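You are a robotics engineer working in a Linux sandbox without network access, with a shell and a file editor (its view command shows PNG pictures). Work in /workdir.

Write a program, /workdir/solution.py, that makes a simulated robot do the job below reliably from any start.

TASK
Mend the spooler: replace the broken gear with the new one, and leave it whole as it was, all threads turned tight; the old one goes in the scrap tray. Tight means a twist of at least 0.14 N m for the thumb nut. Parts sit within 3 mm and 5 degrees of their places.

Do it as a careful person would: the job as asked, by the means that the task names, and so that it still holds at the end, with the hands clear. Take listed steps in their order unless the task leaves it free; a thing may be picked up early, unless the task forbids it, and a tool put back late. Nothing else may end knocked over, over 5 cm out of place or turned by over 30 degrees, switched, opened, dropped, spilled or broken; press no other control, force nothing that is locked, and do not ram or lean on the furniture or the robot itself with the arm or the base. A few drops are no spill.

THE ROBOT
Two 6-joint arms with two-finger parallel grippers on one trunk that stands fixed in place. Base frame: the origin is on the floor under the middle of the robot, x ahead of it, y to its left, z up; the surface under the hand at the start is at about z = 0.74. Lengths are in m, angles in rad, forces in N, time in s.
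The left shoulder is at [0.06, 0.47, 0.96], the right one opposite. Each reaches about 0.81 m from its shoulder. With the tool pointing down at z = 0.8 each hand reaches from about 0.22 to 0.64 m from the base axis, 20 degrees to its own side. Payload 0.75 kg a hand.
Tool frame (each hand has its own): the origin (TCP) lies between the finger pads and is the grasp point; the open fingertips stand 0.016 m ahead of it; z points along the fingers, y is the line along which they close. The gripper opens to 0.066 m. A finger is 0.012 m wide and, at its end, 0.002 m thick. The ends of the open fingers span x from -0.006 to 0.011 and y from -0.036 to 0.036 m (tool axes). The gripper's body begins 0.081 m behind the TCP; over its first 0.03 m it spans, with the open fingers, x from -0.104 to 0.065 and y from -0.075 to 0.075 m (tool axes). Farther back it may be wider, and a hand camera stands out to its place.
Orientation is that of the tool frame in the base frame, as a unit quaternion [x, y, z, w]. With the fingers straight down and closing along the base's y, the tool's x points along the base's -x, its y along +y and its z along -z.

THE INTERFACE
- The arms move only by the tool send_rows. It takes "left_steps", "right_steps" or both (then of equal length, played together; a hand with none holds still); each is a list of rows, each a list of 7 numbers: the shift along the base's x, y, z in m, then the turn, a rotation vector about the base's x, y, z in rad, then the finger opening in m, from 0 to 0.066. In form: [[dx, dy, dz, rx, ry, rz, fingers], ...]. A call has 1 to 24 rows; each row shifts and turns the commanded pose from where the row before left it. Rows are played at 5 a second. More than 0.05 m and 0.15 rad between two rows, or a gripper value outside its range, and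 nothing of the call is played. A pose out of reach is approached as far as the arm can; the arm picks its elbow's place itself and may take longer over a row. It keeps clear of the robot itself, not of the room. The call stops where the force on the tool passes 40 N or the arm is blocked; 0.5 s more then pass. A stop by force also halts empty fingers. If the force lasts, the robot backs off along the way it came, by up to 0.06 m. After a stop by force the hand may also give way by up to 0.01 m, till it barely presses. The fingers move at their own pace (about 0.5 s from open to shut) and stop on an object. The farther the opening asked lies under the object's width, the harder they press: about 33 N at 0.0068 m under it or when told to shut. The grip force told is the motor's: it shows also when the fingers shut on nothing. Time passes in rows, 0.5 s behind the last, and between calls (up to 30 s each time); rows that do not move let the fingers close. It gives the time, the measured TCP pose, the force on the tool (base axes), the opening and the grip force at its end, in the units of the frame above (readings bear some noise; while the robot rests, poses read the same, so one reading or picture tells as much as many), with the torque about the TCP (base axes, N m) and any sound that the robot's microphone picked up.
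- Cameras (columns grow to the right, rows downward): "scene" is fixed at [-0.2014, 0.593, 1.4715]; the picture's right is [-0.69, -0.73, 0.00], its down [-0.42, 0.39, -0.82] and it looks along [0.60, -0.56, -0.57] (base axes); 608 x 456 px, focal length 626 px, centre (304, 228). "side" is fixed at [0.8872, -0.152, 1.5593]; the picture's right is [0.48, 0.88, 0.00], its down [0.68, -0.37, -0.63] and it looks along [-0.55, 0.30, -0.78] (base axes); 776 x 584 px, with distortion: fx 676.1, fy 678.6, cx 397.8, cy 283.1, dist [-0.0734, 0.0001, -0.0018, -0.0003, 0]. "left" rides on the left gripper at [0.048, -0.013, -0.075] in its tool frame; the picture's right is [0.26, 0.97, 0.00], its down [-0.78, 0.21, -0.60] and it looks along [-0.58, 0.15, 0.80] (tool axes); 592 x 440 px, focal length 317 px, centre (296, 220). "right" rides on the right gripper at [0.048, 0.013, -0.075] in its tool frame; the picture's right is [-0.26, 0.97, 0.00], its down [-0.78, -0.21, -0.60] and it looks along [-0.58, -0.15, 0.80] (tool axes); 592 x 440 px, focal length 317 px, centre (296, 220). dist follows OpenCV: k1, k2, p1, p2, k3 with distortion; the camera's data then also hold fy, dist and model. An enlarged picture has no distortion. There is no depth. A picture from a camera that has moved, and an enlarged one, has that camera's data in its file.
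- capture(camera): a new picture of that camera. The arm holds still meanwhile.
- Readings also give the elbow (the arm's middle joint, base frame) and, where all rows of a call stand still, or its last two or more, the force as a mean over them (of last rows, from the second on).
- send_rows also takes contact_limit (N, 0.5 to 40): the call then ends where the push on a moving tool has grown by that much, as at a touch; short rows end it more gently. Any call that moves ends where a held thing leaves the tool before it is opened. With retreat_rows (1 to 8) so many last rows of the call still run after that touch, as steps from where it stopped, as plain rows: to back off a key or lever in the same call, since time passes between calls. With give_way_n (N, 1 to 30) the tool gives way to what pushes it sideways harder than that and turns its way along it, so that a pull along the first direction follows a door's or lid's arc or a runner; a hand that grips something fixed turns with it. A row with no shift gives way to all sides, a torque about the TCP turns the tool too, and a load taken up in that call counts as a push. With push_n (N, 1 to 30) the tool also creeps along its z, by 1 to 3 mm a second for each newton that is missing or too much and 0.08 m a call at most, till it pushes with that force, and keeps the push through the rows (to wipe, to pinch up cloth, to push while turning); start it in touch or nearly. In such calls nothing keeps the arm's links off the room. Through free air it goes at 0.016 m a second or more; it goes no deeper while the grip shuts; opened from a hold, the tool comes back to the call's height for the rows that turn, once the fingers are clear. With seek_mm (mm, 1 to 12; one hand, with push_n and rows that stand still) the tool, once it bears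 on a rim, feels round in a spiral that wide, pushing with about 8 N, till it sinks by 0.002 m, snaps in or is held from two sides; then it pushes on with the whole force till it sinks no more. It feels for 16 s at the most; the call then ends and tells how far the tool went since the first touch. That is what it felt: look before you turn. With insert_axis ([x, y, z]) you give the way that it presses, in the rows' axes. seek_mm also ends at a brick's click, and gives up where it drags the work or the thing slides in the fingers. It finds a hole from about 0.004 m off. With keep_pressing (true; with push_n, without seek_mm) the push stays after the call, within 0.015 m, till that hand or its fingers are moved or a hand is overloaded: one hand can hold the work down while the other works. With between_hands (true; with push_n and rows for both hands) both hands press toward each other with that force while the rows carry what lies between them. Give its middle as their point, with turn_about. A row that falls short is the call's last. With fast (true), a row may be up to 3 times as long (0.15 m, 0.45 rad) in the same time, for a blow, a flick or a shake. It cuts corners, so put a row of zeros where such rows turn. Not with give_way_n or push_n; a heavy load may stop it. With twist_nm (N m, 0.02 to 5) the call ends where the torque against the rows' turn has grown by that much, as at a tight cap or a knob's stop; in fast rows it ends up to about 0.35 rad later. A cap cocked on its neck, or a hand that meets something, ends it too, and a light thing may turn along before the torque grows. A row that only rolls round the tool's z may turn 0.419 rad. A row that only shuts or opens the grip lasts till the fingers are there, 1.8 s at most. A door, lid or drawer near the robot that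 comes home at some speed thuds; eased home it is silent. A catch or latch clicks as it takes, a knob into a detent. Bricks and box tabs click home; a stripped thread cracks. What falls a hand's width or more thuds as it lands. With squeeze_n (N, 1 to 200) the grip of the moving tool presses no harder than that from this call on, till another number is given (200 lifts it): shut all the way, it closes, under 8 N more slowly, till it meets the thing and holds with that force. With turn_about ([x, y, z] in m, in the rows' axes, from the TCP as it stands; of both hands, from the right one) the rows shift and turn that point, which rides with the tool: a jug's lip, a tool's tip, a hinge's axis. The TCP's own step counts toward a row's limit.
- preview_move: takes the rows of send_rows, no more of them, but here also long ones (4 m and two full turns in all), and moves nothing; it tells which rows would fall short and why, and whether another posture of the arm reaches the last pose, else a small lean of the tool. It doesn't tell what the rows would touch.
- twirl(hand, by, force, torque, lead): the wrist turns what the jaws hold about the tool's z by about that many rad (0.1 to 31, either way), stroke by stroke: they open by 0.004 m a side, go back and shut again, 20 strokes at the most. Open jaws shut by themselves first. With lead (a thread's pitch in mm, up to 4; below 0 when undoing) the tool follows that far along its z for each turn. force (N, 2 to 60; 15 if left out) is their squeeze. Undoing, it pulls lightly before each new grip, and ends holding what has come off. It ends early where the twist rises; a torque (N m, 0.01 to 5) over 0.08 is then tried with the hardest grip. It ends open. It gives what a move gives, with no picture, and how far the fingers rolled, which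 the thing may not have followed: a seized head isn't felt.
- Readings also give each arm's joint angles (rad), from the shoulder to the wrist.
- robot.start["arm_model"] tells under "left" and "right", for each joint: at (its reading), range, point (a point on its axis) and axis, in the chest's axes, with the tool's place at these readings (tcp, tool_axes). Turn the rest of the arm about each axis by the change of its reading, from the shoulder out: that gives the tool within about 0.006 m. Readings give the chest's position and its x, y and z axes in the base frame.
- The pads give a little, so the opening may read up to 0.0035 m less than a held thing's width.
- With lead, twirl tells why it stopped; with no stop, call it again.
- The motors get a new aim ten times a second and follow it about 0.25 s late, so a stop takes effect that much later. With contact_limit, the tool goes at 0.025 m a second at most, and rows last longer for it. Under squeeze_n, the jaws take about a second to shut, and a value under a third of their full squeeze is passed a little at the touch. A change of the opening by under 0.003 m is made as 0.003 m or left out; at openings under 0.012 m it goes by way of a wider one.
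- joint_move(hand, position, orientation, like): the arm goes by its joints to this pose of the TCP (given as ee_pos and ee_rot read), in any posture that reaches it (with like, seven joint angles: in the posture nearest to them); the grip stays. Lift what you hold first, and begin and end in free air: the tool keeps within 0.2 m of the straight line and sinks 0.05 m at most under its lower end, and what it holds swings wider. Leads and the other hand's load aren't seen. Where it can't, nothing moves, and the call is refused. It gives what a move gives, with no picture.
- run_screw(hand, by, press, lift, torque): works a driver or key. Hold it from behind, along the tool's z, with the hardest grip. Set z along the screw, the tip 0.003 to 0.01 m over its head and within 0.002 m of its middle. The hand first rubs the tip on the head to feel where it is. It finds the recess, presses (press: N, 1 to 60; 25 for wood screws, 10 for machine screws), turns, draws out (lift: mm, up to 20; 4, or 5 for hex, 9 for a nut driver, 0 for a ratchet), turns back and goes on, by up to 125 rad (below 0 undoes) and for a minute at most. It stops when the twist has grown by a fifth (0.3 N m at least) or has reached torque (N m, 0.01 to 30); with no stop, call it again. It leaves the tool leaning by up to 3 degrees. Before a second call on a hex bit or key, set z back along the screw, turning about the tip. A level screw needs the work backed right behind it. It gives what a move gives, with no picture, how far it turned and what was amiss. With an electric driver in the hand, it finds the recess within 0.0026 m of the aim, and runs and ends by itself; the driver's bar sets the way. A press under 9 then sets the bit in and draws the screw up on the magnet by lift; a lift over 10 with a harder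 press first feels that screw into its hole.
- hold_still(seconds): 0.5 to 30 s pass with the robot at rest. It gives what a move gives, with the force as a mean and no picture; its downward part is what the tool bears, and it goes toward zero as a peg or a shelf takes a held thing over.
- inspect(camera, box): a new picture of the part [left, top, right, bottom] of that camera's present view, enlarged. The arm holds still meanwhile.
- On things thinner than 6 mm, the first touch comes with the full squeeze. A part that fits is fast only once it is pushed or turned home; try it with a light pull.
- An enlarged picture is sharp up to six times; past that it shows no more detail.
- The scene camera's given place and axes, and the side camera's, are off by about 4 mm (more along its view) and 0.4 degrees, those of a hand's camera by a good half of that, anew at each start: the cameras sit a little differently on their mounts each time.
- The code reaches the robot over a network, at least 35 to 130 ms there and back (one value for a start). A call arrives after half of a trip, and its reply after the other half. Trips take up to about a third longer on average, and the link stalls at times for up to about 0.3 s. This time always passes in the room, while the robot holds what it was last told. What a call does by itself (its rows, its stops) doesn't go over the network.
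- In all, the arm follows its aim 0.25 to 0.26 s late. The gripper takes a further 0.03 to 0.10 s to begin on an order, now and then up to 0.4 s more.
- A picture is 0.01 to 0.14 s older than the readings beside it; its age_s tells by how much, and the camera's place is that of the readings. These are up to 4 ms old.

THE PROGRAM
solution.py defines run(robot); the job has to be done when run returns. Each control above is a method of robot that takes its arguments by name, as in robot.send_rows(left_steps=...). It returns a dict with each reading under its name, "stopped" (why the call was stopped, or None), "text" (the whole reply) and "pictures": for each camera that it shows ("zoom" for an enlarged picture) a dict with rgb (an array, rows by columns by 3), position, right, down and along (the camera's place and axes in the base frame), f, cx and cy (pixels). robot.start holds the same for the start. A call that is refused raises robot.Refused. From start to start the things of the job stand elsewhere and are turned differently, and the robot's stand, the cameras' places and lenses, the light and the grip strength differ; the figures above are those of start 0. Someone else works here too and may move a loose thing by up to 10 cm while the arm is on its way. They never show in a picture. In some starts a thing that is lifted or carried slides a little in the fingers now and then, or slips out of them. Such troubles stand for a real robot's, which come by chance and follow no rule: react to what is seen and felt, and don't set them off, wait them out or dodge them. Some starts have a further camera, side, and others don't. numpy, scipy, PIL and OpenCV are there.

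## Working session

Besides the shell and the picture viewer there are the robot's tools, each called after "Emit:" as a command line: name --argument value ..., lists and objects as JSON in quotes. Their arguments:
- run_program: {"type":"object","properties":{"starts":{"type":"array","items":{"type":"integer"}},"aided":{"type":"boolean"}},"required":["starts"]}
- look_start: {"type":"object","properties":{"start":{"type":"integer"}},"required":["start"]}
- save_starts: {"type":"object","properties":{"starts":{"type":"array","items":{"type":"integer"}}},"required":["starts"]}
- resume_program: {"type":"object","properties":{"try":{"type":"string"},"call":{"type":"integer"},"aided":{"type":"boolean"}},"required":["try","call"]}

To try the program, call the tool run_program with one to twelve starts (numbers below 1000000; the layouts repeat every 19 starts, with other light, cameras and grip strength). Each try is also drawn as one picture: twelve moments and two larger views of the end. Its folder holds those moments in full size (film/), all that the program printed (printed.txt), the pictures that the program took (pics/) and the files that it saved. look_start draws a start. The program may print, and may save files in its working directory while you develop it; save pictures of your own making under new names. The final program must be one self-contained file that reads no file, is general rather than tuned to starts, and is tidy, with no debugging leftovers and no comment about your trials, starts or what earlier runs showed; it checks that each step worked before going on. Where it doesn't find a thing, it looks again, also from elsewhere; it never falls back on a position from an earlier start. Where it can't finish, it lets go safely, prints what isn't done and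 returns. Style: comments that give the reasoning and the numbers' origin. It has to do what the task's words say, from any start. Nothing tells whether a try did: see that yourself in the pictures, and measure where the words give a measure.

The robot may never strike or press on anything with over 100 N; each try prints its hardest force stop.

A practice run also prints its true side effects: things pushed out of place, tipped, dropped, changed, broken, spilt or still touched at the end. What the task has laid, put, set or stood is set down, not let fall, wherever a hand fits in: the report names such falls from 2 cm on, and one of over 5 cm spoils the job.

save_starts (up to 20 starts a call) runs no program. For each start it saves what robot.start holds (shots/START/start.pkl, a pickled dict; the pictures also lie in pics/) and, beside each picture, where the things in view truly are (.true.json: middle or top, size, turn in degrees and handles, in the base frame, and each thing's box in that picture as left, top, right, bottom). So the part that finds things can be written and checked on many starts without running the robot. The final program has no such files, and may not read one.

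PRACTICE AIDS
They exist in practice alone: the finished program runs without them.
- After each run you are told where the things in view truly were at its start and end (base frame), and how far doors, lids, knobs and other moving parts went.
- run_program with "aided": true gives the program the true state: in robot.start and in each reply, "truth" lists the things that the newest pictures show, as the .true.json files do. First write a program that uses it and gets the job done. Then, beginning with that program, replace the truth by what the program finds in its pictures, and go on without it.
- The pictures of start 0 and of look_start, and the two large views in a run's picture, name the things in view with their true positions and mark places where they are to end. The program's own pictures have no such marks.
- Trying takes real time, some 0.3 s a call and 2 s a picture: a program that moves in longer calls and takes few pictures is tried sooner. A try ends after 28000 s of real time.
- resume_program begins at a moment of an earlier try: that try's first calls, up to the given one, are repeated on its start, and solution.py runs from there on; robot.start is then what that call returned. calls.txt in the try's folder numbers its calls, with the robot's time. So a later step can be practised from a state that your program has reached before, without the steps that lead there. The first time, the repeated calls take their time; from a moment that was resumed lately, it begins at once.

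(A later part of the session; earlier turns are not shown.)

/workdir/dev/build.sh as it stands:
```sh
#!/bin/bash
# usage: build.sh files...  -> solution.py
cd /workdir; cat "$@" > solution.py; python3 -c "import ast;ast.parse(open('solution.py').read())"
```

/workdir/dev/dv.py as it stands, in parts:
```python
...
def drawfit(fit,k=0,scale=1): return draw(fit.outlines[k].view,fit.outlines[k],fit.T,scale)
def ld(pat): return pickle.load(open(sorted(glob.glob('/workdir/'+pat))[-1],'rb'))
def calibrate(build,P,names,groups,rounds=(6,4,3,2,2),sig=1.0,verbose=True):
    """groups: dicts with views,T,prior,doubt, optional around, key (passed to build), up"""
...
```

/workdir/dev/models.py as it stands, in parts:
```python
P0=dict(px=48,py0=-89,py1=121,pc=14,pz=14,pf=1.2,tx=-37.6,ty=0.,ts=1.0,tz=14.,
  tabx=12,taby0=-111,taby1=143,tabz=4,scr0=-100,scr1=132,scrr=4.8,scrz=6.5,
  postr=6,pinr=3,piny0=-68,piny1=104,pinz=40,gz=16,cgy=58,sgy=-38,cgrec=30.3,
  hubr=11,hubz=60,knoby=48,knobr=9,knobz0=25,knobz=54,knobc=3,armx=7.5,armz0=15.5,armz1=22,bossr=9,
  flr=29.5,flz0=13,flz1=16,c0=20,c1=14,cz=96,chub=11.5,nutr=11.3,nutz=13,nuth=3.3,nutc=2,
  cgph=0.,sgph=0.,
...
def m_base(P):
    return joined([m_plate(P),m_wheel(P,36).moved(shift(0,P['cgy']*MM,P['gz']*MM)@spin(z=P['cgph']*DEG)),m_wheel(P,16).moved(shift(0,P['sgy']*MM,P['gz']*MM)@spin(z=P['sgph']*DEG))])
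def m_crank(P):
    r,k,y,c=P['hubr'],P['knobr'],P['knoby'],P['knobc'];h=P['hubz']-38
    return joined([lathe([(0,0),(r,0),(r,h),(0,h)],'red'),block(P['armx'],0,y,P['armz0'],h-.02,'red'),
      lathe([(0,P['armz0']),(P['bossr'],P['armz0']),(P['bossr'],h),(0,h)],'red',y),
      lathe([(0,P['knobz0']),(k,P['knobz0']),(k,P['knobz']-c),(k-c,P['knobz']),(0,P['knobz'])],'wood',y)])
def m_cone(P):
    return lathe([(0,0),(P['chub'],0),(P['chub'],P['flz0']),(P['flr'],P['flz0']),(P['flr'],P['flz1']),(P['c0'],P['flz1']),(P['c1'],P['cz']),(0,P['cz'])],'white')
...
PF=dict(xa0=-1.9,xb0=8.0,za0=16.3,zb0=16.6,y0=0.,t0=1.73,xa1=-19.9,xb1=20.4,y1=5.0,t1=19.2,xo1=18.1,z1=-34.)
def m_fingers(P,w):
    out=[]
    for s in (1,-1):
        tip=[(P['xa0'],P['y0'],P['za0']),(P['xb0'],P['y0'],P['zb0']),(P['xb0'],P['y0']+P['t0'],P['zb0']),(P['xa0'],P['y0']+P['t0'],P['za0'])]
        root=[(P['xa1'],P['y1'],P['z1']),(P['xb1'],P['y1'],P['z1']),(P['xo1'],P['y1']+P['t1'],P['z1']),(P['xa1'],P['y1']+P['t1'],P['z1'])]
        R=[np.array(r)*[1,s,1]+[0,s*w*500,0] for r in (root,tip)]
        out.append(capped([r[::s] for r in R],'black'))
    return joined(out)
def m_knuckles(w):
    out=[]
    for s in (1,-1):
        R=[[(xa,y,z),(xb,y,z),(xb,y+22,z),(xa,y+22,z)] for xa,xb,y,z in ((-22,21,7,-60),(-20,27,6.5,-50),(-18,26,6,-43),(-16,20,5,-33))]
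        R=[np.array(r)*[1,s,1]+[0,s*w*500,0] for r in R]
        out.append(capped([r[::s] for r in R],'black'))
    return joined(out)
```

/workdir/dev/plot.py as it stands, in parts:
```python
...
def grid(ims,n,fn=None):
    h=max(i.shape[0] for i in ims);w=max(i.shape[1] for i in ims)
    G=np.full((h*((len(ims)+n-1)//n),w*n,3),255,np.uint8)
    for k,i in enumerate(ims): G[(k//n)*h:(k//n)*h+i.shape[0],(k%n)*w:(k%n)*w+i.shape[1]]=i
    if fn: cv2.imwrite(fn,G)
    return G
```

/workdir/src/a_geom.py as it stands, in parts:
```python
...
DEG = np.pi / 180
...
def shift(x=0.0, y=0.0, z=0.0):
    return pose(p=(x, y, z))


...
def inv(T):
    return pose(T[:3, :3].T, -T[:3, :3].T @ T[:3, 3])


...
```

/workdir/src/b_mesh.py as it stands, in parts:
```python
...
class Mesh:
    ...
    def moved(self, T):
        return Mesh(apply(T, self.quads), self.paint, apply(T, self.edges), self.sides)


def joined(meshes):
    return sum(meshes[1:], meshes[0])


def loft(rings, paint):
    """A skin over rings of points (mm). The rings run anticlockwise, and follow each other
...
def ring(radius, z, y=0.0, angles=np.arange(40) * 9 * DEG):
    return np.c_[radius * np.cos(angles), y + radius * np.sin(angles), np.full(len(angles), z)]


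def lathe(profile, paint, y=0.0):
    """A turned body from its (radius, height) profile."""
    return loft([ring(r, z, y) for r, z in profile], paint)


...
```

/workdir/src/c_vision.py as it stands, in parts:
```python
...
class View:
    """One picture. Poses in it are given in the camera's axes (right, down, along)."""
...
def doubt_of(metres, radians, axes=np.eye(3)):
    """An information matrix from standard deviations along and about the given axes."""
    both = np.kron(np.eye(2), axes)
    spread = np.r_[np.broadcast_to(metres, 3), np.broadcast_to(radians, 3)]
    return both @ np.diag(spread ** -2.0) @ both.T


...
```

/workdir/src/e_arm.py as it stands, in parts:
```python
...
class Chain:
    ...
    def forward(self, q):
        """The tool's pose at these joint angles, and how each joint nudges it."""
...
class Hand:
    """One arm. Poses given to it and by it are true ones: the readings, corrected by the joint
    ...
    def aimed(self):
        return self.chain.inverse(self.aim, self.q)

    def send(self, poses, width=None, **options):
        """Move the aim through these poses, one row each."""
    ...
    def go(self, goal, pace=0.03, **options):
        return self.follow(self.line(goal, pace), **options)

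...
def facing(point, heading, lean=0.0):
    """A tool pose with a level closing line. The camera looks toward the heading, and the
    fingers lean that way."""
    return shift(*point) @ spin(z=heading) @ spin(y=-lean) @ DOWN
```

View /tmp/v.png

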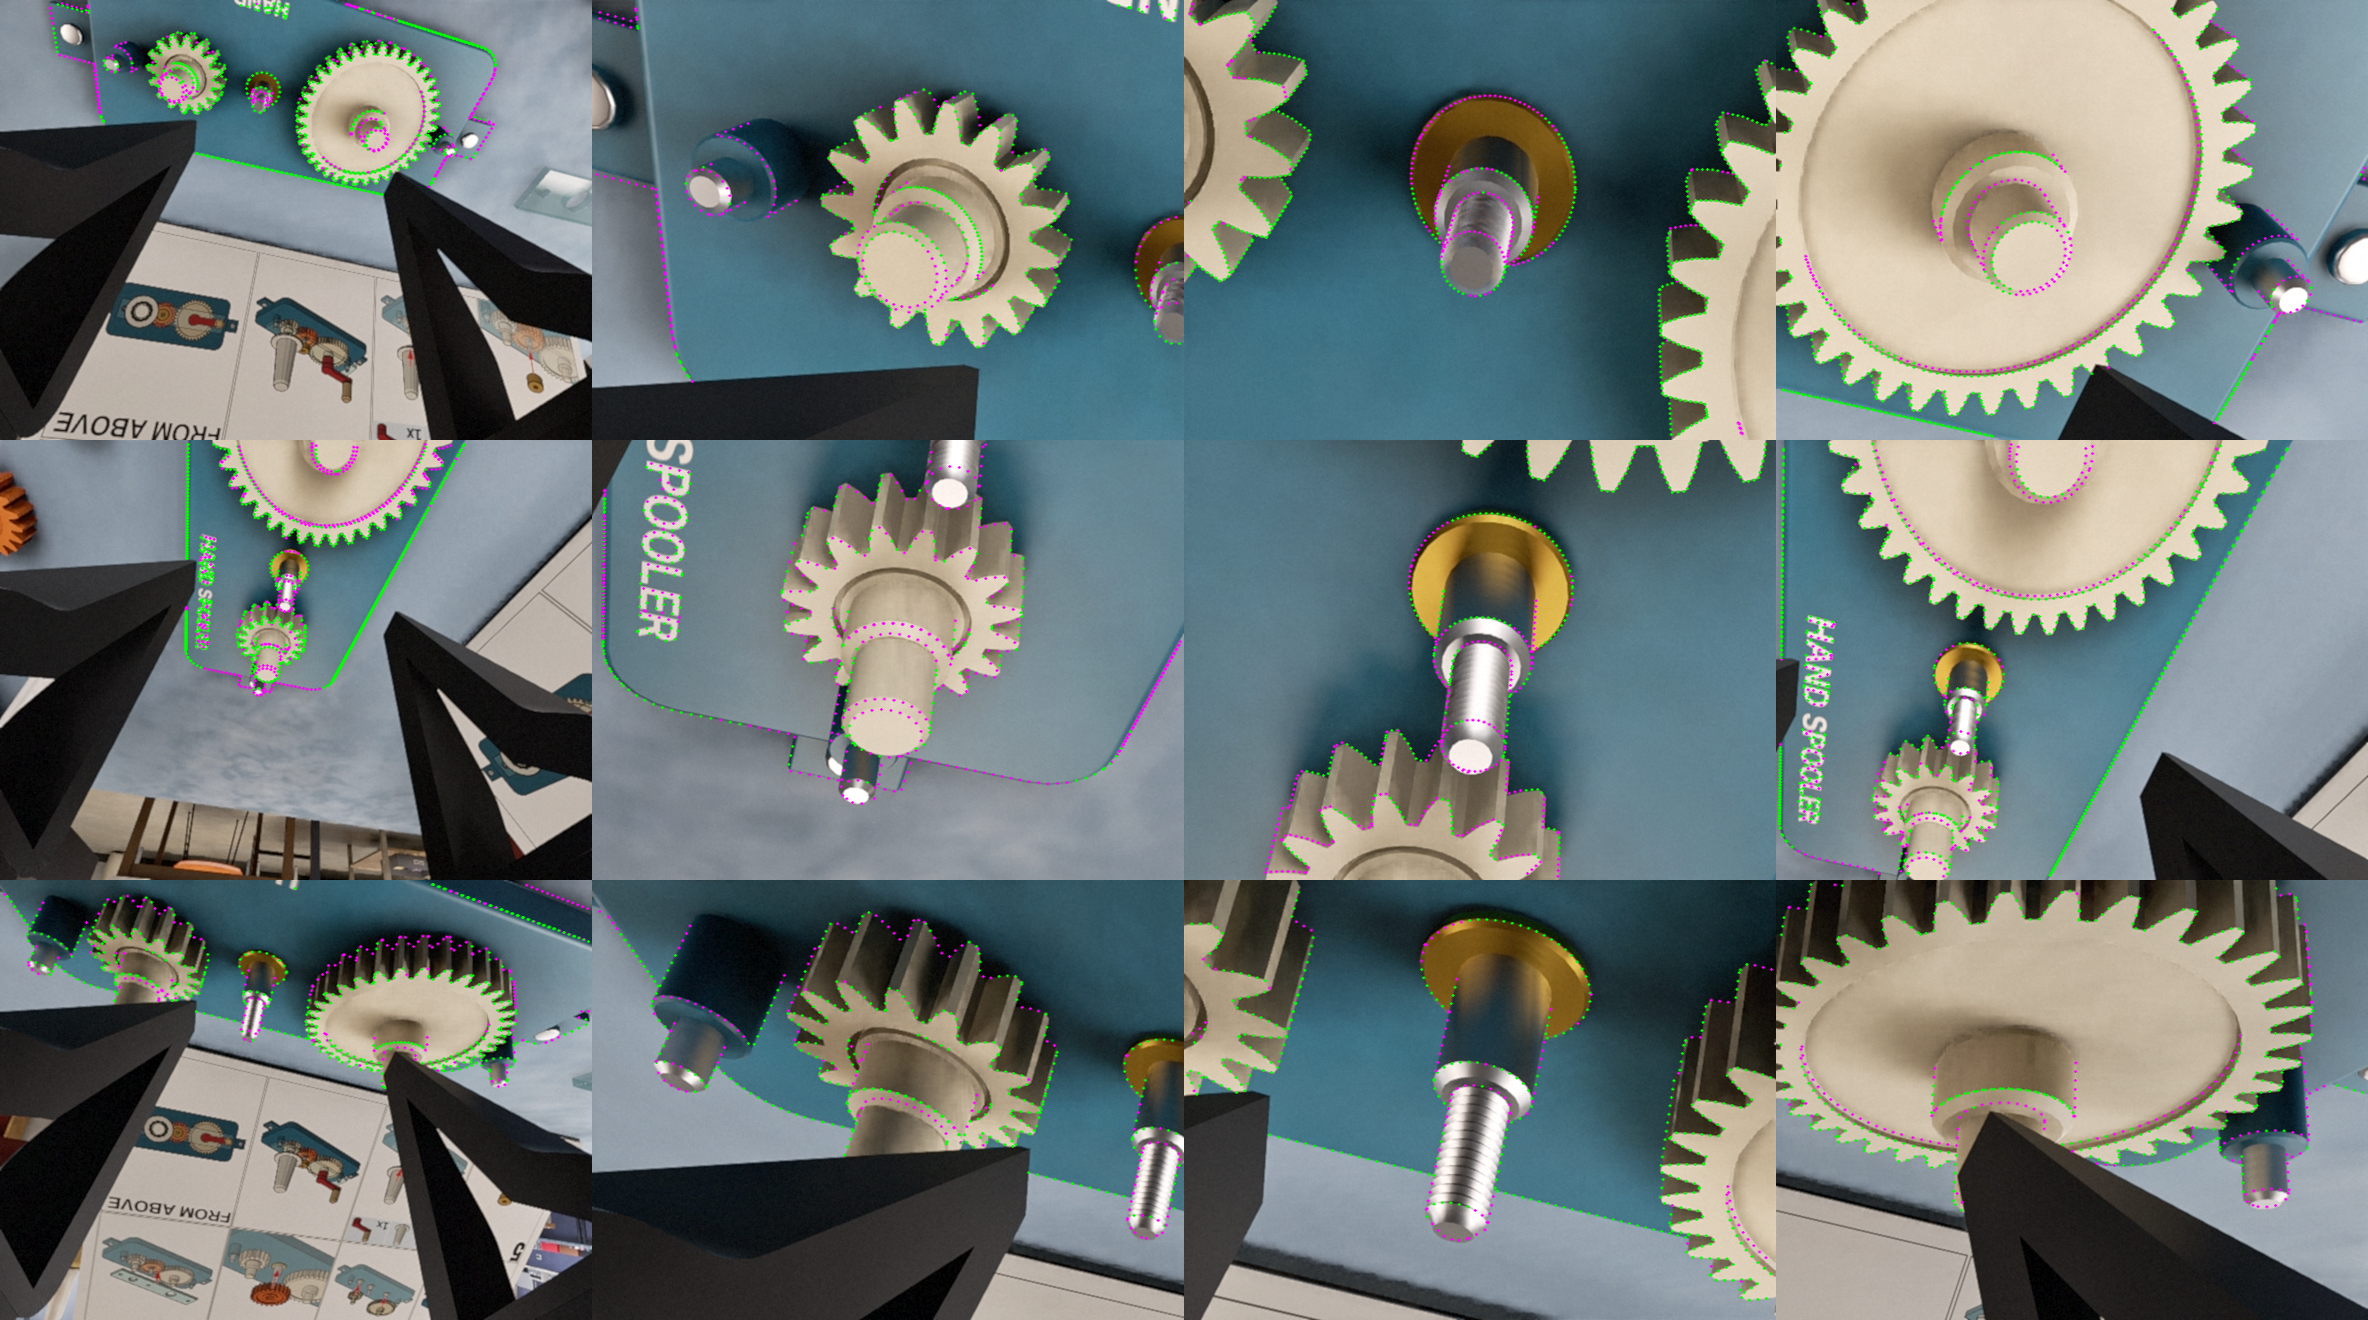

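```bash
cd /workdir; cat >> dev/models.py <<'E'
P0.update(px=47.65,py0=-87.75,py1=119.4,pc=13.6,pz=13.15,pf=0.05,tx=-38.1,ty=0.9,tz=14.1,tabz=4.75,postz=29.4,pinz=38.8,piny0=-68,piny1=104,washz=15.4,axz=30.2,studz=44.8,studc=1.35,cgrec=30.35,sgrec=10.35,recd=1.5,tip=2.05,w0=2.11,w1=1.53,w2=.66,root=-2.45,gh36=10,gh16=8,ghz36=38,ghz16=38,ghc=1.5,
  h0=3.4,h1=8.4,h2=3.4,h3=10.4,h4=3.4,cvz=6,nutr=10.9,nuth=3.3,nutk=.5,nutc=3,nutcr=8,nutz=13,oldph=8.2,nrec=16.4,nhub=9.2,nbore=5.3,cz=96)
def m_cover(P):
    ys=[-68,-38,0,58,104];cuts=[P['cvy0'],-55,-17,29,85,P['cvy1']];out=[]
    for k,y in enumerate(ys):
        r=P['h%d'%k];x=P['cvx'];a,b=cuts[k],cuts[k+1]
        C=np.array([(x,a),(x,b),(-x,b),(-x,a),(x,a)],float)
        box=np.concatenate([np.linspace(C[i],C[i+1],6,endpoint=False) for i in range(4)])
        ang=(np.arange(24)*15-45)*DEG
        z=lambda h:np.c_[box,np.full(24,h)]
        out.append(loft([ring(r,0,y,ang),z(0),z(P['cvz']),ring(r,P['cvz'],y,ang),ring(r,0,y,ang)],'glass'))
    return joined(out)
def m_nut(P):
    k=P['nutk'];r=P['nutr'];z=P['nutz']
    return lathe([(P['nuth'],0),(P['nutcr'],0),(P['nutcr'],P['nutc']),(r,P['nutc']),(r,z-k),(r-k,z),(P['nuth'],z),(P['nuth'],0)],'brass')
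E
cat > /tmp/c2.py <<'E'
from dv import *
a=ld('runs/011_start8/shots.pkl');b=ld('runs/014_start8/shots.pkl')
def grp(S,key=None):
    s=S[0];T=inv(s['told'])@s['B']
    fing=(m_fingers(PF,s['width'])+m_knuckles(s['width'])).moved(inv(s['mount']))
    return dict(views=[View(z['pic']) for z in S],T=T,prior=T,doubt=doubt_of(.002,1*DEG),around=fing,key=key)
G=[grp([s for s in a if s['tag'].startswith(t)],k) for t,k in (('first','all'),('second','all'),('third','all'),('pre cone','all'),('at cone','all'),('pre crank','crank'),('at crank','crank'),('open0','nut'),('open1','nut'),('open2','nut'),('open3','nut'))]
def build(P,k):
    M=m_base(P)+m_nut(P).moved(shift(0,0,.036))+m_cover(P).moved(shift(0,0,.030))
    if k in('all','crank'): M=M+m_crank(P).moved(shift(0,.058,.038))
    if k=='all': M=M+m_cone(P).moved(shift(0,-.038,.038))
    return M
names='hubr hubz knoby knobr knobz0 knobz knobc armx armz0 bossr flr flz0 flz1 c0 c1 cz chub nutr nutz nuth nutc nutcr cvx cvy0 cvy1 cvz'.split()
P=calibrate(build,P0,names,G,rounds=(6,4,3,2,2))
grid([drawfit(G[k]['fit'],j) for k,j in ((0,0),(1,0),(2,0),(3,0),(5,0),(6,0),(7,2),(8,2),(9,0),(9,2),(10,0),(10,2))],4,'/tmp/v.png')
E
time dev/py /tmp/c2.py
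```

```text
6 support 0.535 max step 0.695
4 support 0.558 max step 0.226
3 support 0.564 max step 0.168
2 support 0.565 max step 0.103
2 support 0.565 max step 0.066
hubr=10.80(0.09) hubz=59.52(0.32) knoby=47.95(0.17) knobr=9.05(0.11) knobz0=24.97(0.89) knobz=54.16(0.43) knobc=3.04(0.09) armx=6.59(0.08) armz0=16.47(0.72) bossr=9.07(0.34) flr=29.38(0.08) flz0=14.49(0.57) flz1=15.33(0.39) c0=18.92(0.27) c1=12.15(0.15) cz=95.43(0.42) chub=11.10(1.00) nutr=10.85(0.01) nutz=13.08(0.03) nuth=3.24(0.03) nutc=3.68(0.06) nutcr=6.87(0.13) cvx=16.90(0.01) cvy0=-78.09(0.22) cvy1=113.96(0.76) cvz=5.88(0.03)
real	0m12.199s
user	0m12.180s
sys	0m0.188s
```

View /tmp/v.png

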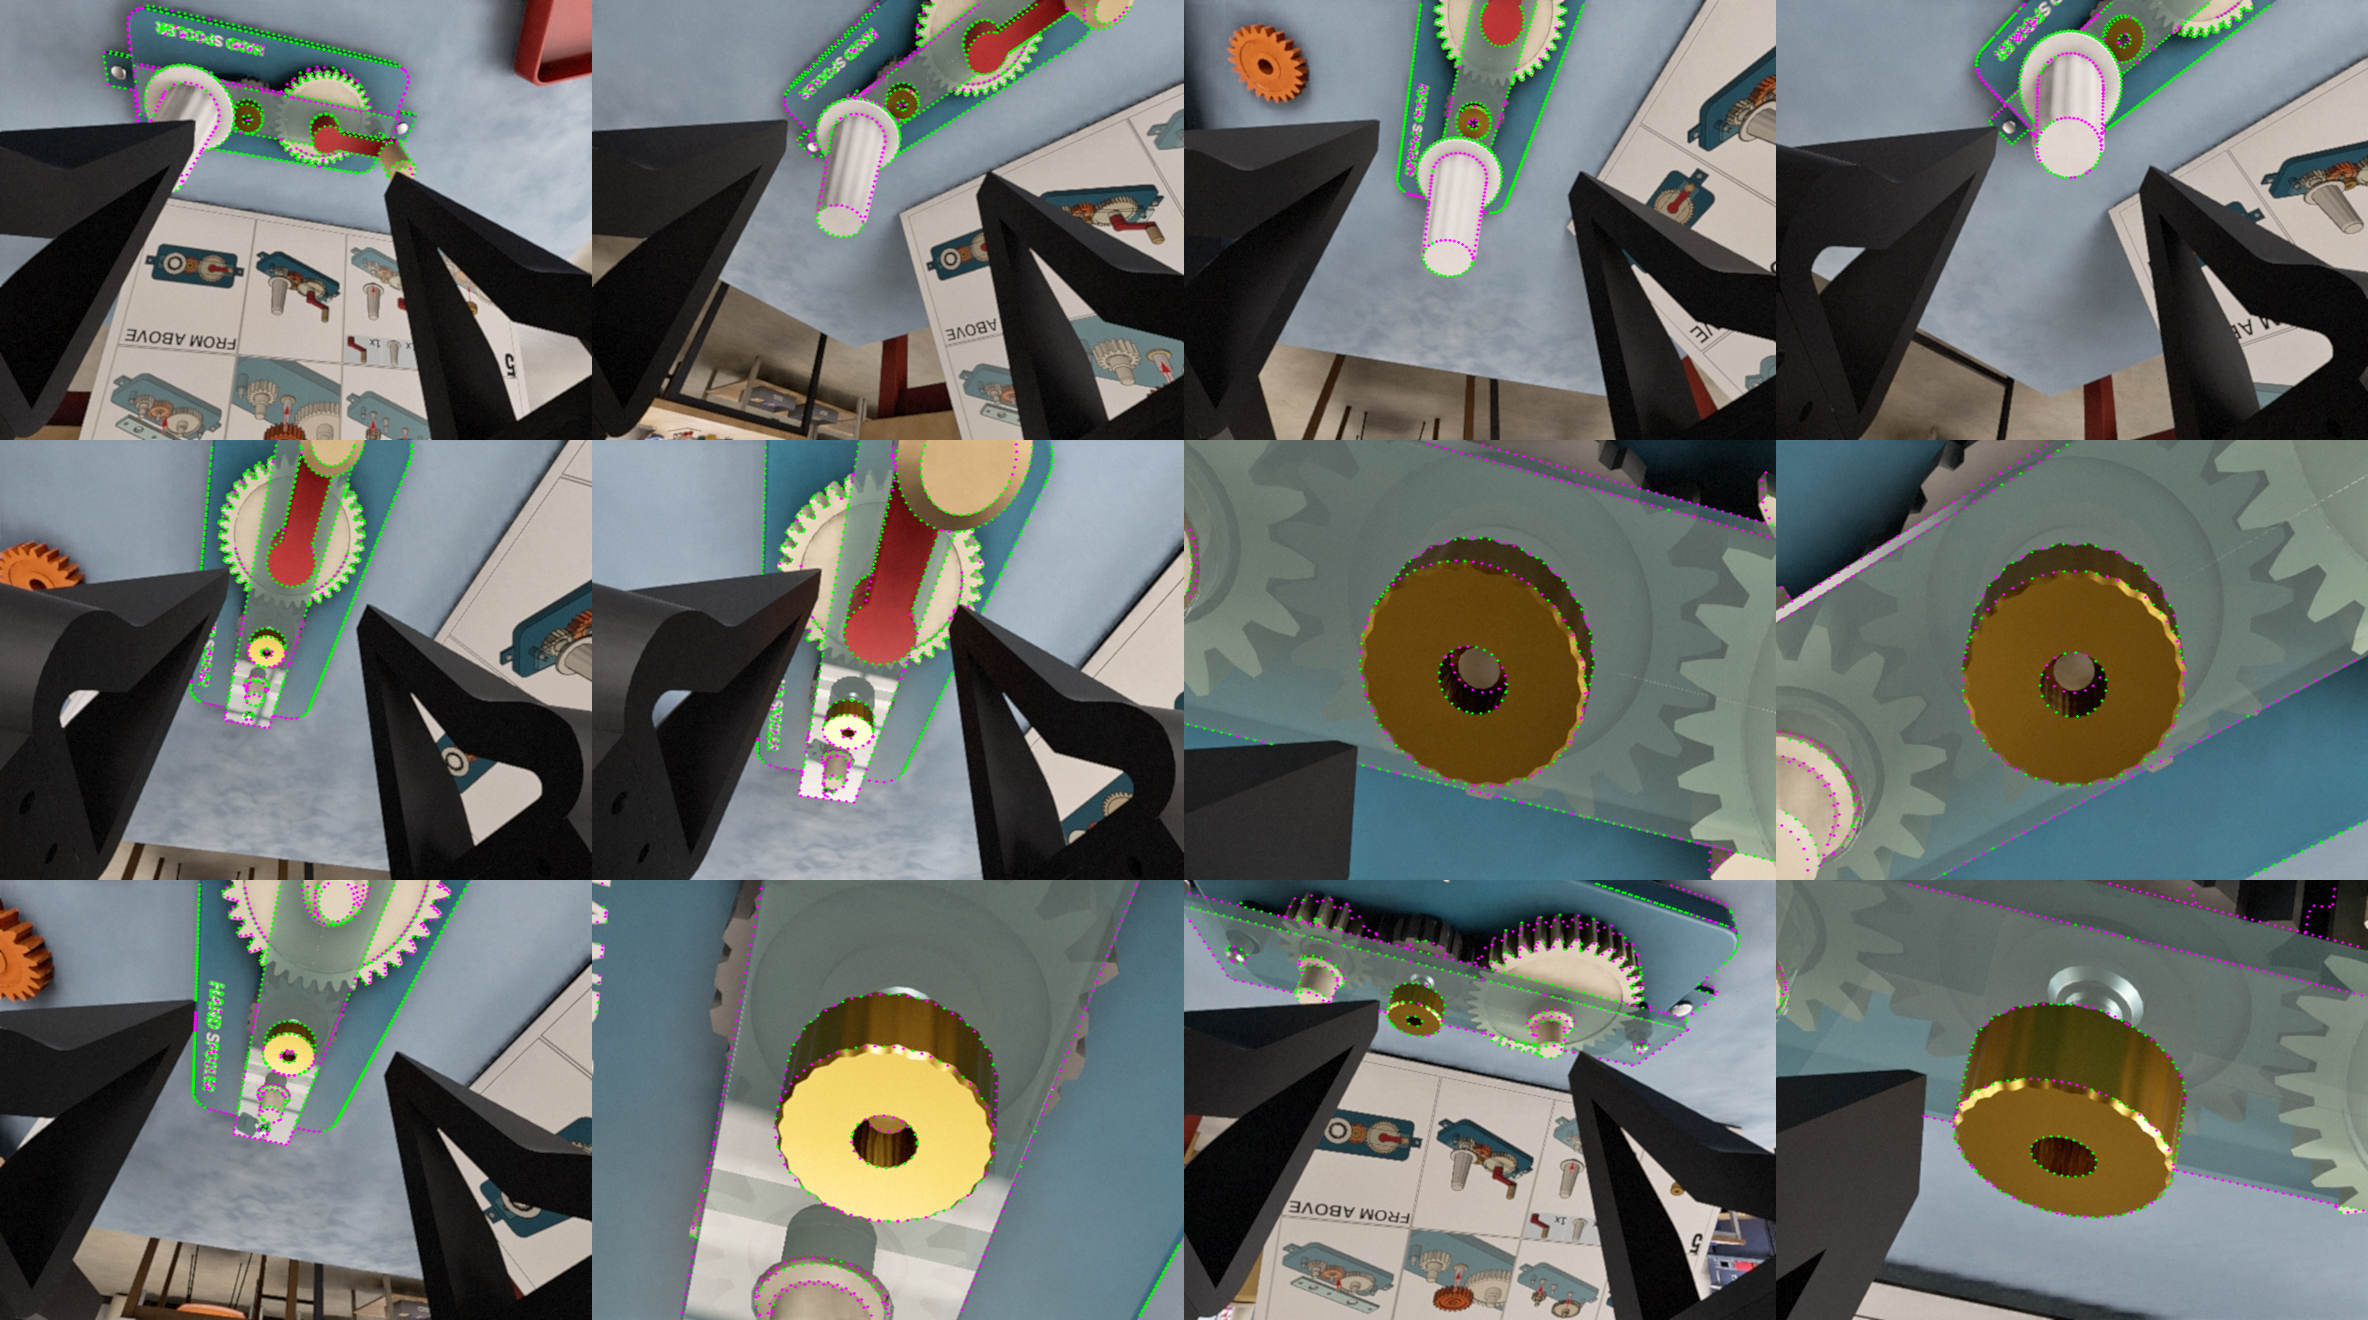

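```bash
cd /workdir; python3 - <<'E'
import pickle,numpy as np
s=pickle.load(open('shots/3/start.pkl','rb'))
print(s.keys())
for k,v in s['arm_model']['left'].items(): print(k,np.round(v,3).tolist())
print(np.round(s['arm_model']['right']['range'],3).tolist())
print({k:v for k,v in s['pictures']['scene'].items() if k!='rgb'})
E
cat /tmp/lay.py | head -30; cat runs/014_start8/printed.txt | head -60
```

```text
dict_keys(['stopped', 'text', 'time_s', 'left_ee_pos', 'left_ee_rot', 'left_ft_force', 'left_wrist_torque', 'left_grip_width', 'left_grasp_force', 'left_joint angles', 'left_elbow', 'right_ee_pos', 'right_ee_rot', 'right_ft_force', 'right_wrist_torque', 'right_grip_width', 'right_grasp_force', 'right_joint angles', 'right_elbow', 'chest position', 'chest axes', 'pictures', 'arm_model'])
at [0.906, 0.281, 0.0, 1.301, -0.0, 1.576, 0.903]
range [[-3.054, 3.054], [-1.815, 1.222], [0.0, 0.0], [0.035, 3.107], [-3.054, 3.054], [-1.833, 2.199], [-3.054, 3.054]]
point [[0.06, 0.47, -0.048], [0.06, 0.47, 0.0], [0.06, 0.47, 0.0], [0.147, 0.359, 0.272], [0.27, 0.202, 0.269], [0.332, 0.123, 0.268], [0.331, 0.125, 0.164]]
axis [[0.0, 0.0, -1.0], [0.787, 0.617, 0.0], [0.0, 0.0, 0.0], [0.787, 0.617, 0.0], [-0.617, 0.787, 0.012], [0.787, 0.617, 0.0], [0.01, -0.013, 1.0]]
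import json,glob,pickle
for s in range(19):
    th={}
    for f in glob.glob(f'shots/{s}/pics/*.true.json'):
        for t in json.load(open(f))['things']:
            if 'centre' in t: th[t['name']]=t
    st=pickle.load(open(f'shots/{s}/start.pkl','rb'))
    g=lambda n:(th[n]['centre'][:2],th[n]['yaw']) if n in th else None
    print(s,'nut',g('thumb nut'),'new',g('new gear'),'tray',g('scrap tray'),'leaf',g('leaflet'),'L',st['left_ee_pos'],'R',st['right_ee_pos'], st['chest position'], list(st['pictures']), [k for k in th if k not in ('broken gear','crank gear','gear cover','leaflet','new gear','scrap tray','spindle gear','spooler crank','thumb nut','winding cone')])
look nut held sup 0.51 537 innov [-0.14 -0.02 -0.41  0.03 -0.01  0.02]
settle nut True 0 [ 0.8   0.31 -0.07  0.15  0.17  0.11]
   [148] stopped: stopped in row 6 (left hand): the force on the tool changed by as much as was asked; the commanded pose now lies on the row's line, as far along as the tool got
setdown nut [-1.53  2.29  3.18  0.43  0.14 -0.2 ] [-1.5  0.7  1.9] 0.0204
   truth thumb nut {'centre': [0.279, 0.108, 0.746], 'yaw': -70.0, 'tilt': 0}
settle pre cover True 4 [-0.03  0.16 -0.63 -0.01 -0.16  0.2 ]
look pre cover sup 0.48 485 innov [-0.43  0.01  0.27  0.12 -0.05 -0.15]
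settle cover False 8 [ 0.85 -0.99  0.86 -0.14 -0.04 -0.22]
look at cover sup 0.47 440 innov [-0.41 -0.29  0.13  0.04  0.04 -0.02]
settle cover True 1 [-0.14 -0.18 -0.18  0.    0.04 -0.17]
grip 0.0328 [-0.43 -1.12  1.55 -0.07  0.03  0.02] [-0.41  0.9  -0.31]
lift 0.004 [0.03 0.21 2.02 0.02 0.01 0.01] [ 1.7 -2.4 -2.3] 0.0328
   truth gear cover {'centre': [0.37, 0.082, 0.777], 'yaw': -90.0, 'tilt': 0}
   truth crank gear {'centre': [0.37, 0.122, 0.773], 'yaw': -89.0, 'tilt': 0}
   truth spindle gear {'centre': [0.37, 0.026, 0.773], 'yaw': -90.0, 'tilt': 0}
lift 0.008 [-0.3   0.53  5.59  0.1   0.03  0.01] [ 1.1 -0.7 -2.4] 0.0328
   truth gear cover {'centre': [0.37, 0.082, 0.78], 'yaw': -90.0, 'tilt': 0}
   truth crank gear {'centre': [0.37, 0.122, 0.773], 'yaw': -89.0, 'tilt': 0}
   truth spindle gear {'centre': [0.37, 0.026, 0.773], 'yaw': -90.0, 'tilt': 0}
lift 0.012 [-0.77  0.58  9.11  0.13  0.09 -0.07] [ 1.1 -0.8 -3.3] 0.0328
   truth gear cover {'centre': [0.369, 0.082, 0.784], 'yaw': -90.0, 'tilt': 0}
   truth crank gear {'centre': [0.37, 0.122, 0.773], 'yaw': -89.0, 'tilt': 0}
   truth spindle gear {'centre': [0.37, 0.026, 0.773], 'yaw': -90.0, 'tilt': 0}
lift 0.018 [-0.76  0.79 14.22  0.24  0.11 -0.37] [ 0.9 -0.1 -1.8] 0.0328
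   truth gear cover {'centre': [0.369, 0.082, 0.789], 'yaw': -91.0, 'tilt': 0}
   truth crank gear {'centre': [0.37, 0.122, 0.773], 'yaw': -89.0, 'tilt': 0}
   truth spindle gear {'centre': [0.37, 0.026, 0.773], 'yaw': -90.0, 'tilt': 0}
lift 0.03 [-0.76 -0.08 28.06  0.24  0.16 -0.17] [ 0.8 -0.7 -2. ] 0.0328
   truth gear cover {'centre': [0.369, 0.081, 0.802], 'yaw': -90.0, 'tilt': 0}
   truth crank gear {'centre': [0.37, 0.122, 0.773], 'yaw': -89.0, 'tilt': 0}
   truth spindle gear {'centre': [0.37, 0.026, 0.773], 'yaw': -90.0, 'tilt': 0}
settle cover True 0 [-0.57 -0.69 -0.01  0.4   0.11  0.01]
   [188] stopped: stopped in row 9 (left hand): the force on the tool changed by as much as was asked; the commanded pose now lies on the row's line, as far along as the tool got
setdown cover [ 0.73 -0.3  -0.5  -0.36 -0.03  0.01] [-1.7  0.2  3.9] 0.0328
   truth gear cover {'centre': [0.392, 0.358, 0.743], 'yaw': -90.0, 'tilt': 0}
MARK cover call 195
settle pre old False 8 [ 0.89 -0.03  0.96 -0.2  -0.13  0.3 ]
look pre old sup 0.57 655 innov [ 0.11  0.24 -0.07  0.01 -0.08  0.04]
settle old False 8 [-0.37 -0.71  1.68 -0.12 -0.06 -0.19]
look at old sup 0.53 508 innov [-0.65 -0.05  0.19 -0.01 -0.03  0.04]
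grip 0.0416 [-0.41  1.67 -2.21  0.29  0.27  0.22] [ 0.19 -0.16  3.49]
lift 0.004 [-0.15  0.36  0.23  0.18 -0.09  0.14] [ 3.1 -3.3 -3. ] 0.0416
   truth broken gear {'centre': [0.37, 0.064, 0.762], 'yaw': -82.0, 'tilt': 1}
lift 0.008 [-0.24  0.4   2.8   0.15 -0.01  0.13] [ 5.3 -6.6 -3.2] 0.0416
   truth broken gear {'centre': [0.37, 0.064, 0.765], 'yaw': -82.0, 'tilt': 1}
lift 0.012 [-0.24  0.32  7.3   0.27  0.08  0.06] [ 3.  -3.6 -2.8] 0.0416
   truth broken gear {'centre': [0.37, 0.064, 0.769], 'yaw': -82.0, 'tilt': 1}
lift 0.02 [-1.4   1.93 14.3   0.65  0.47  0.18] [ 2.2 -3.5 -2.1] 0.0416
   truth broken gear {'centre': [0.368, 0.066, 0.776], 'yaw': -82.0, 'tilt': 1}
lift 0.035 [-1.86  1.47 30.58  0.79  0.49 -0.06] [ 1.4 -1.5 -1.1] 0.0416
   truth broken gear {'centre': [0.368, 0.064, 0.794], 'yaw': -82.0, 'tilt': 1}
settle old True 1 [ 0.23 -1.17  1.63  0.34  0.18 -0.48]
   [233] stopped: stopped in row 9 (left hand): the force on the tool changed by as much as was asked; the commanded pose now lies on the row's line, as far along as the tool got
setdown old [-1.29  2.14 -2.53  0.05  0.26 -0.11] [-0.5  1.6  1.7] 0.0416
   truth broken gear {'centre': [0.247, 0.302, 0.75], 'yaw': -58.0, 'tilt': 0}
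look bare0 sup 0.46 477 innov [-0.09 -0.34 -0.33 -0.    0.16 -0.05]
look bare1 sup 0.52 600 innov [-0.06 -0.03 -0.17 -0.04  0.05  0.09]
look bare2 sup 0.56 634 innov [-0.19 -0.04 -0.12  0.01 -0.07 -0.14]
look bare3 sup 0.43 274 innov [-1.27 -0.37 -1.12 -0.18 -0.09 -0.05]
look bare4 sup 0.54 654 innov [ 0.42  0.51 -0.42 -0.    0.02 -0.01]Traceback (most recent call last):
  File "<stdin>", line 4, in <module>
    return _wrapfunc(a, 'round', decimals=decimals, out=out)
    return _wrapit(obj, method, *args, **kwds)
    result = getattr(arr, method)(*args, **kwds)
numpy._core._exceptions._UFuncOutputCastingError: Cannot cast ufunc 'multiply' output from dtype('float64') to dtype('bool') with casting rule 'same_kind'
```

```bash
cd /workdir; sed -n 60,123p dev/exp3.py | cut -c1-220; ls runs/010_start8 runs/009_start8 runs/008_start1
```

```text
        s.robot=r;s.shots=sh
        for h in s.hands.values(): h.robot=r
        print('MARK',name,'call',r.n);s.save()
def restore(robot,path):
    n,d,H=pickle.load(open(path,'rb'));s=Rig.__new__(Rig);s.__dict__.update(d);s.robot=robot;robot.n=n;s.hands={}
    for k,hd in H.items():
        h=Hand.__new__(Hand);h.__dict__.update(hd);c=Chain.__new__(Chain);c.__dict__.update(hd['chain']);h.chain=c;h.robot=robot;s.hands[k]=h
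    return s
U=[1e3,1e3,1e3,57.3,57.3,57.3]
def radial(h,p): return np.arctan2(p[1]-h.shoulder[1],p[0]-h.shoulder[0])
def settle(h,T,tag,**kw):
    n=h.robot.n;ok=h.settle(T,**kw);print('settle',tag,ok,h.robot.n-n,gap(T,h.tool)*U)
def up(T,z): return shift(0,0,z)@T
def tr(rig,*names):
    for n in names:
        t=rig.robot.truth.get(n);print('   truth',n,t and {k:v for k,v in t.items() if k in('centre','yaw','tilt')})
def begin(robot):
    c=robot.truth['thumb nut']['centre'];rig=Rig(robot,shift(c[0],c[1],.74))
    h=rig.hands['left' if c[1]>0 else 'right'];o=rig.hands['right' if c[1]>0 else 'left'];sg=1 if c[1]>0 else -1
    o.go(facing([.28,-sg*.45,1.0],0))
    M=m_all(P0);P=lambda x,y,z:apply(rig.B,np.array([x,y,z])*MM)
    h.go(facing(P(-40,20,200),0),rest=1);rig.find_mount(h)
    rig.look(h,M,'first',reach=60)
    hd=radial(h,P(0,0,0))
    h.go(facing(P(-30,20,180),hd,10*DEG),rest=1);rig.look(h,M,'second')
    h.go(facing(P(0,20*sg,170),-sg*90*DEG),rest=1);rig.look(h,M,'third')
    print('zero',h.zero/DEG,'B',gap(rig.B,shift(c[0],c[1],.74))*U)
    return rig,h
def setdown(rig,h,T,tag):
    h.go(up(T,.012));settle(h,up(T,.012),tag,across=2*MM,height=2*MM,turn=1*DEG)
    r=h.go(up(T,-.008),pace=.002,contact_limit=4)
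    print('setdown',tag,gap(h.tool,T)*U,h.force,h.width)
def run(robot):
    robot=Dev(robot);rig,h=begin(robot);P=lambda x,y,z:apply(rig.B,np.array([x,y,z])*MM)
    M=m_all(P0);base=m_base(P0)
    crank=m_crank(P0).moved(shift(0,.058,.038));nut=m_nut(P0).moved(shift(0,0,.036))
    hd=radial(h,P(0,-38,0))
    # cone
    G=facing(P(0,-38,126),hd);h.go(up(G,.04),width=.05);settle(h,up(G,.04),'pre cone');rig.look(h,M,'pre cone')
    G=facing(P(0,-38,126),hd);h.go(G,pace=.01);settle(h,G,'cone');rig.look(h,M,'at cone')
    h.grip(0);print('grip',h.width,gap(h.tool,G)*U,h.force);rig.look(h,M,'cone gripped')
    for z in (.005,.01,.02,.04):
        h.go(up(G,z),pace=.005);print('lift',z,gap(h.tool,G)*U,h.force,h.width)
    cone=lambda: m_cone(P0).moved(inv(h.mount)@inv(G)@rig.B@shift(0,-.038,.038))
    rig.look(h,base+crank+nut,'cone up',cone());tr(rig,'winding cone')
    D=facing(P(-110,-100,126-38),hd);h.go(up(D,.078));setdown(rig,h,D,'cone');h.grip(.05);h.go(up(D,.05),pace=.01);rig.keep(h,h.picture(),'cone down');tr(rig,'winding cone')
    rig.mark('cone')
    # crank
    h.go(up(D,.10));G=facing(P(0,58,44+16),-90*DEG)
    h.go(up(G,.13));h.go(up(G,.06),width=.045);settle(h,up(G,.06),'pre crank');rig.look(h,base+crank+nut,'pre crank');rig.zoom(h,P(0,-38,45),.07,'spindle')
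    G=facing(P(0,58,44+16),-90*DEG);h.go(G,pace=.01);settle(h,G,'crank');rig.look(h,base+crank+nut,'at crank')
    h.grip(0);print('grip',h.width,gap(h.tool,G)*U,h.force)
    for z in (.005,.01,.02,.04):
        h.go(up(G,z),pace=.005);print('lift',z,gap(h.tool,G)*U,h.force,h.width)
    cr=m_crank(P0).moved(inv(h.mount)@inv(G)@rig.B@shift(0,.058,.038))
    rig.look(h,base+nut,'crank up',cr);tr(rig,'spooler crank')
    D=facing(P(-90,70,60-38),-90*DEG);h.go(up(D,.078));setdown(rig,h,D,'crank');h.grip(.045);h.go(up(D,.06),pace=.01);rig.keep(h,h.picture(),'crank down');tr(rig,'spooler crank')
    rig.mark('crank')
    h.go(up(D,.13),width=.066)
    for k,(p,hd,ln) in enumerate([((0,30,110),0,0),((0,0,100),-45,0),((0,20,90),-90,10),((-30,20,80),0,30)]):
        h.go(facing(P(*p),hd*DEG,ln*DEG),rest=1);rig.look(h,base+nut,f'open{k}')
        for y in (-38,0,58): rig.zoom(h,P(0,y,42),.06,f'open{k} z{y}')
    h.go(facing(P(0,0,110),-45*DEG))
    rig.mark('open')
runs/008_start1:
calls.txt
film
film.png
pics
printed.txt
shots.pkl
solution.py

runs/009_start8:
calls.txt
film
film.png
pics
printed.txt
shots.pkl
solution.py

runs/010_start8:
calls.txt
film
film.png
log.pkl
pics
printed.txt
solution.py
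```

```bash
cd /workdir; cat > dev/exp6.py <<'E'
import pickle
def run(robot):
    h=Hand(robot,'left');o=Hand(robot,'right');o.go(facing([.28,-.45,1.0],0))
    log=[]
    for name,p in (('near',[.33,.33,.87]),('mid',[.36,.14,.87]),('far',[.33,-.03,.87])):
        h.go(facing([.33,.2,.98],-90*DEG));h.go(facing(p,-90*DEG));a0=h.aimed();q0=h.q
        def to(a,tag,rows=1,width=None):
            T=h.chain.forward(a0+a)[0];r=h.send([T]*rows,width)
            log.append((name,tag,r['time_s'],a0+a-q0,h.q-q0,h.force.copy()))
        sc=np.array([.4,1.5,.8,.6,.6,.6])*1e-3
        for k in range(3): to(0*sc,'hold')
        seq=list(range(1,16))+list(range(14,-16,-1))+list(range(-14,1))
        for k in seq: to(k*sc,'ramp')
        for k in range(2): to(0*sc,'hold',6)
        to(0*sc,'grip',2,0.);to(0*sc,'grip',2,.05);to(0*sc,'grip',2,0.);to(0*sc,'grip',2,.05)
        for k in (10,-10,14,-14,20,-20,24,28,32,0): to(k*sc,'jump')
    pickle.dump(log,open('log.pkl','wb'))
E
dev/build.sh src/a_geom.py src/b_mesh.py src/c_vision.py src/e_arm.py dev/exp6.py
```

```text
(no output)
```

Emit:
run_program --starts '[1,3]' --aided true

```text
start 1: the program crashed; ended at 222 s after 241 calls; force stops 0; side effects: none; picture: runs/015_start1/film.png
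truly, at the start (base frame, m): crank gear middle [0.47, 0.122, 0.773], turned -90.0 degrees; spindle gear middle [0.47, 0.026, 0.773], turned -90.0 degrees; new gear middle [0.314, -0.072, 0.746], turned -19.0 degrees; gear cover middle [0.47, 0.082, 0.773], turned -90.0 degrees; thumb nut middle [0.47, 0.064, 0.782], turned -90.0 degrees; spooler crank middle [0.47, 0.145, 0.805], turned -90.0 degrees; winding cone middle [0.47, 0.026, 0.826], turned -90.0 degrees; broken gear middle [0.47, 0.064, 0.762], turned -82.0 degrees; scrap tray top [0.338, 0.305, 0.744], turned -51.0 degrees; scrap tray middle [0.338, 0.305, 0.755], turned -51.0 degrees; leaflet middle [0.64, 0.083, 0.873], turned -84.0 degrees
truly, at the end (base frame, m): crank gear middle [0.47, 0.122, 0.773], turned -90.0 degrees; spindle gear middle [0.47, 0.026, 0.773], turned -90.0 degrees; new gear middle [0.314, -0.072, 0.746], turned -19.0 degrees; gear cover middle [0.47, 0.082, 0.773], turned -90.0 degrees; thumb nut middle [0.47, 0.064, 0.782], turned -90.0 degrees; spooler crank middle [0.47, 0.145, 0.805], turned -90.0 degrees; winding cone middle [0.47, 0.026, 0.826], turned -90.0 degrees; broken gear middle [0.47, 0.064, 0.762], turned -82.0 degrees; scrap tray top [0.338, 0.305, 0.744], turned -51.0 degrees; leaflet middle [0.64, 0.083, 0.873], turned -84.0 degrees; scrap tray middle [0.338, 0.305, 0.755], turned -51.0 degrees
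Traceback (most recent call last):
  File "solution.py", line 579, in run
    for k in (10,-10,14,-14,20,-20,24,28,32,0): to(k*sc,'jump')
                                                ~~^^^^^^^^^^^^^
  File "solution.py", line 571, in to
    T=h.chain.forward(a0+a)[0];r=h.send([T]*rows,width)
                                 ~~~~~~^^^^^^^^^^^^^^^^
  File "solution.py", line 484, in send
    reply = self.robot.send_rows(**{self.side + "_steps": rows}, **options)
Refused: row 1 steps farther than a row can; nothing moved

start 3: the program crashed; ended at 218 s after 241 calls; force stops 0; side effects: none; picture: runs/015_start3/film.png
truly, at the start (base frame, m): crank gear middle [0.52, -0.028, 0.773], turned -90.0 degrees; spindle gear middle [0.52, -0.124, 0.773], turned -90.0 degrees; new gear middle [0.393, -0.105, 0.746], turned 82.0 degrees; gear cover middle [0.52, -0.068, 0.773], turned -90.0 degrees; thumb nut middle [0.52, -0.086, 0.782], turned -90.0 degrees; spooler crank middle [0.52, -0.005, 0.805], turned -90.0 degrees; winding cone middle [0.52, -0.124, 0.826], turned -90.0 degrees; broken gear middle [0.52, -0.086, 0.762], turned -82.0 degrees; scrap tray top [0.398, 0.185, 0.744], turned -80.0 degrees; scrap tray middle [0.398, 0.185, 0.755], turned -80.0 degrees
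truly, at the end (base frame, m): crank gear middle [0.52, -0.028, 0.773], turned -90.0 degrees; spindle gear middle [0.52, -0.124, 0.773], turned -90.0 degrees; new gear middle [0.393, -0.105, 0.746], turned 82.0 degrees; gear cover middle [0.52, -0.068, 0.773], turned -90.0 degrees; thumb nut middle [0.52, -0.086, 0.782], turned -90.0 degrees; spooler crank middle [0.52, -0.005, 0.805], turned -90.0 degrees; winding cone middle [0.52, -0.124, 0.826], turned -90.0 degrees; broken gear middle [0.52, -0.086, 0.762], turned -82.0 degrees; scrap tray top [0.398, 0.185, 0.744], turned -80.0 degrees; scrap tray middle [0.398, 0.185, 0.755], turned -80.0 degrees; leaflet middle [0.74, 0.027, 0.873], turned -85.0 degrees
Traceback (most recent call last):
  File "solution.py", line 579, in run
    for k in (10,-10,14,-14,20,-20,24,28,32,0): to(k*sc,'jump')
                                                ~~^^^^^^^^^^^^^
  File "solution.py", line 571, in to
    T=h.chain.forward(a0+a)[0];r=h.send([T]*rows,width)
                                 ~~~~~~^^^^^^^^^^^^^^^^
  File "solution.py", line 484, in send
    reply = self.robot.send_rows(**{self.side + "_steps": rows}, **options)
Refused: row 1 steps farther than a row can; nothing moved
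```

```bash
cd /workdir; sed -i 's/for k in (10,-10,14,-14,20,-20,24,28,32,0)/for k in (10,-10,12,-12,0,16,20,24,12)/' dev/exp6.py; sed -i 's/^    pickle.dump(log/        pickle.dump(log/' dev/exp6.py
dev/build.sh src/a_geom.py src/b_mesh.py src/c_vision.py src/e_arm.py dev/exp6.py
```

```text
(no output)
```

Emit:
run_program --starts '[1,3]' --aided true

```text
start 1: the program ran to its end; ended at 223 s after 241 calls; force stops 0; side effects: none; picture: runs/016_start1/film.png
truly, at the start (base frame, m): crank gear middle [0.47, 0.122, 0.773], turned -90.0 degrees; spindle gear middle [0.47, 0.026, 0.773], turned -90.0 degrees; new gear middle [0.314, -0.072, 0.746], turned -19.0 degrees; gear cover middle [0.47, 0.082, 0.773], turned -90.0 degrees; thumb nut middle [0.47, 0.064, 0.782], turned -90.0 degrees; spooler crank middle [0.47, 0.145, 0.805], turned -90.0 degrees; winding cone middle [0.47, 0.026, 0.826], turned -90.0 degrees; broken gear middle [0.47, 0.064, 0.762], turned -82.0 degrees; scrap tray top [0.338, 0.305, 0.744], turned -51.0 degrees; scrap tray middle [0.338, 0.305, 0.755], turned -51.0 degrees; leaflet middle [0.64, 0.083, 0.873], turned -84.0 degrees
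truly, at the end (base frame, m): crank gear middle [0.47, 0.122, 0.773], turned -90.0 degrees; spindle gear middle [0.47, 0.026, 0.773], turned -90.0 degrees; new gear middle [0.314, -0.072, 0.746], turned -19.0 degrees; gear cover middle [0.47, 0.082, 0.773], turned -90.0 degrees; thumb nut middle [0.47, 0.064, 0.782], turned -90.0 degrees; spooler crank middle [0.47, 0.145, 0.805], turned -90.0 degrees; winding cone middle [0.47, 0.026, 0.826], turned -90.0 degrees; broken gear middle [0.47, 0.064, 0.762], turned -82.0 degrees; scrap tray top [0.338, 0.305, 0.744], turned -51.0 degrees; leaflet middle [0.64, 0.083, 0.873], turned -84.0 degrees; scrap tray middle [0.338, 0.305, 0.755], turned -51.0 degrees

start 3: the program ran to its end; ended at 218 s after 241 calls; force stops 0; side effects: none; picture: runs/016_start3/film.png
truly, at the start (base frame, m): crank gear middle [0.52, -0.028, 0.773], turned -90.0 degrees; spindle gear middle [0.52, -0.124, 0.773], turned -90.0 degrees; new gear middle [0.393, -0.105, 0.746], turned 82.0 degrees; gear cover middle [0.52, -0.068, 0.773], turned -90.0 degrees; thumb nut middle [0.52, -0.086, 0.782], turned -90.0 degrees; spooler crank middle [0.52, -0.005, 0.805], turned -90.0 degrees; winding cone middle [0.52, -0.124, 0.826], turned -90.0 degrees; broken gear middle [0.52, -0.086, 0.762], turned -82.0 degrees; scrap tray top [0.398, 0.185, 0.744], turned -80.0 degrees; scrap tray middle [0.398, 0.185, 0.755], turned -80.0 degrees
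truly, at the end (base frame, m): crank gear middle [0.52, -0.028, 0.773], turned -90.0 degrees; spindle gear middle [0.52, -0.124, 0.773], turned -90.0 degrees; new gear middle [0.393, -0.105, 0.746], turned 82.0 degrees; gear cover middle [0.52, -0.068, 0.773], turned -90.0 degrees; thumb nut middle [0.52, -0.086, 0.782], turned -90.0 degrees; spooler crank middle [0.52, -0.005, 0.805], turned -90.0 degrees; winding cone middle [0.52, -0.124, 0.826], turned -90.0 degrees; broken gear middle [0.52, -0.086, 0.762], turned -82.0 degrees; scrap tray top [0.398, 0.185, 0.744], turned -80.0 degrees; scrap tray middle [0.398, 0.185, 0.755], turned -80.0 degrees; leaflet middle [0.74, 0.027, 0.873], turned -85.0 degrees
```

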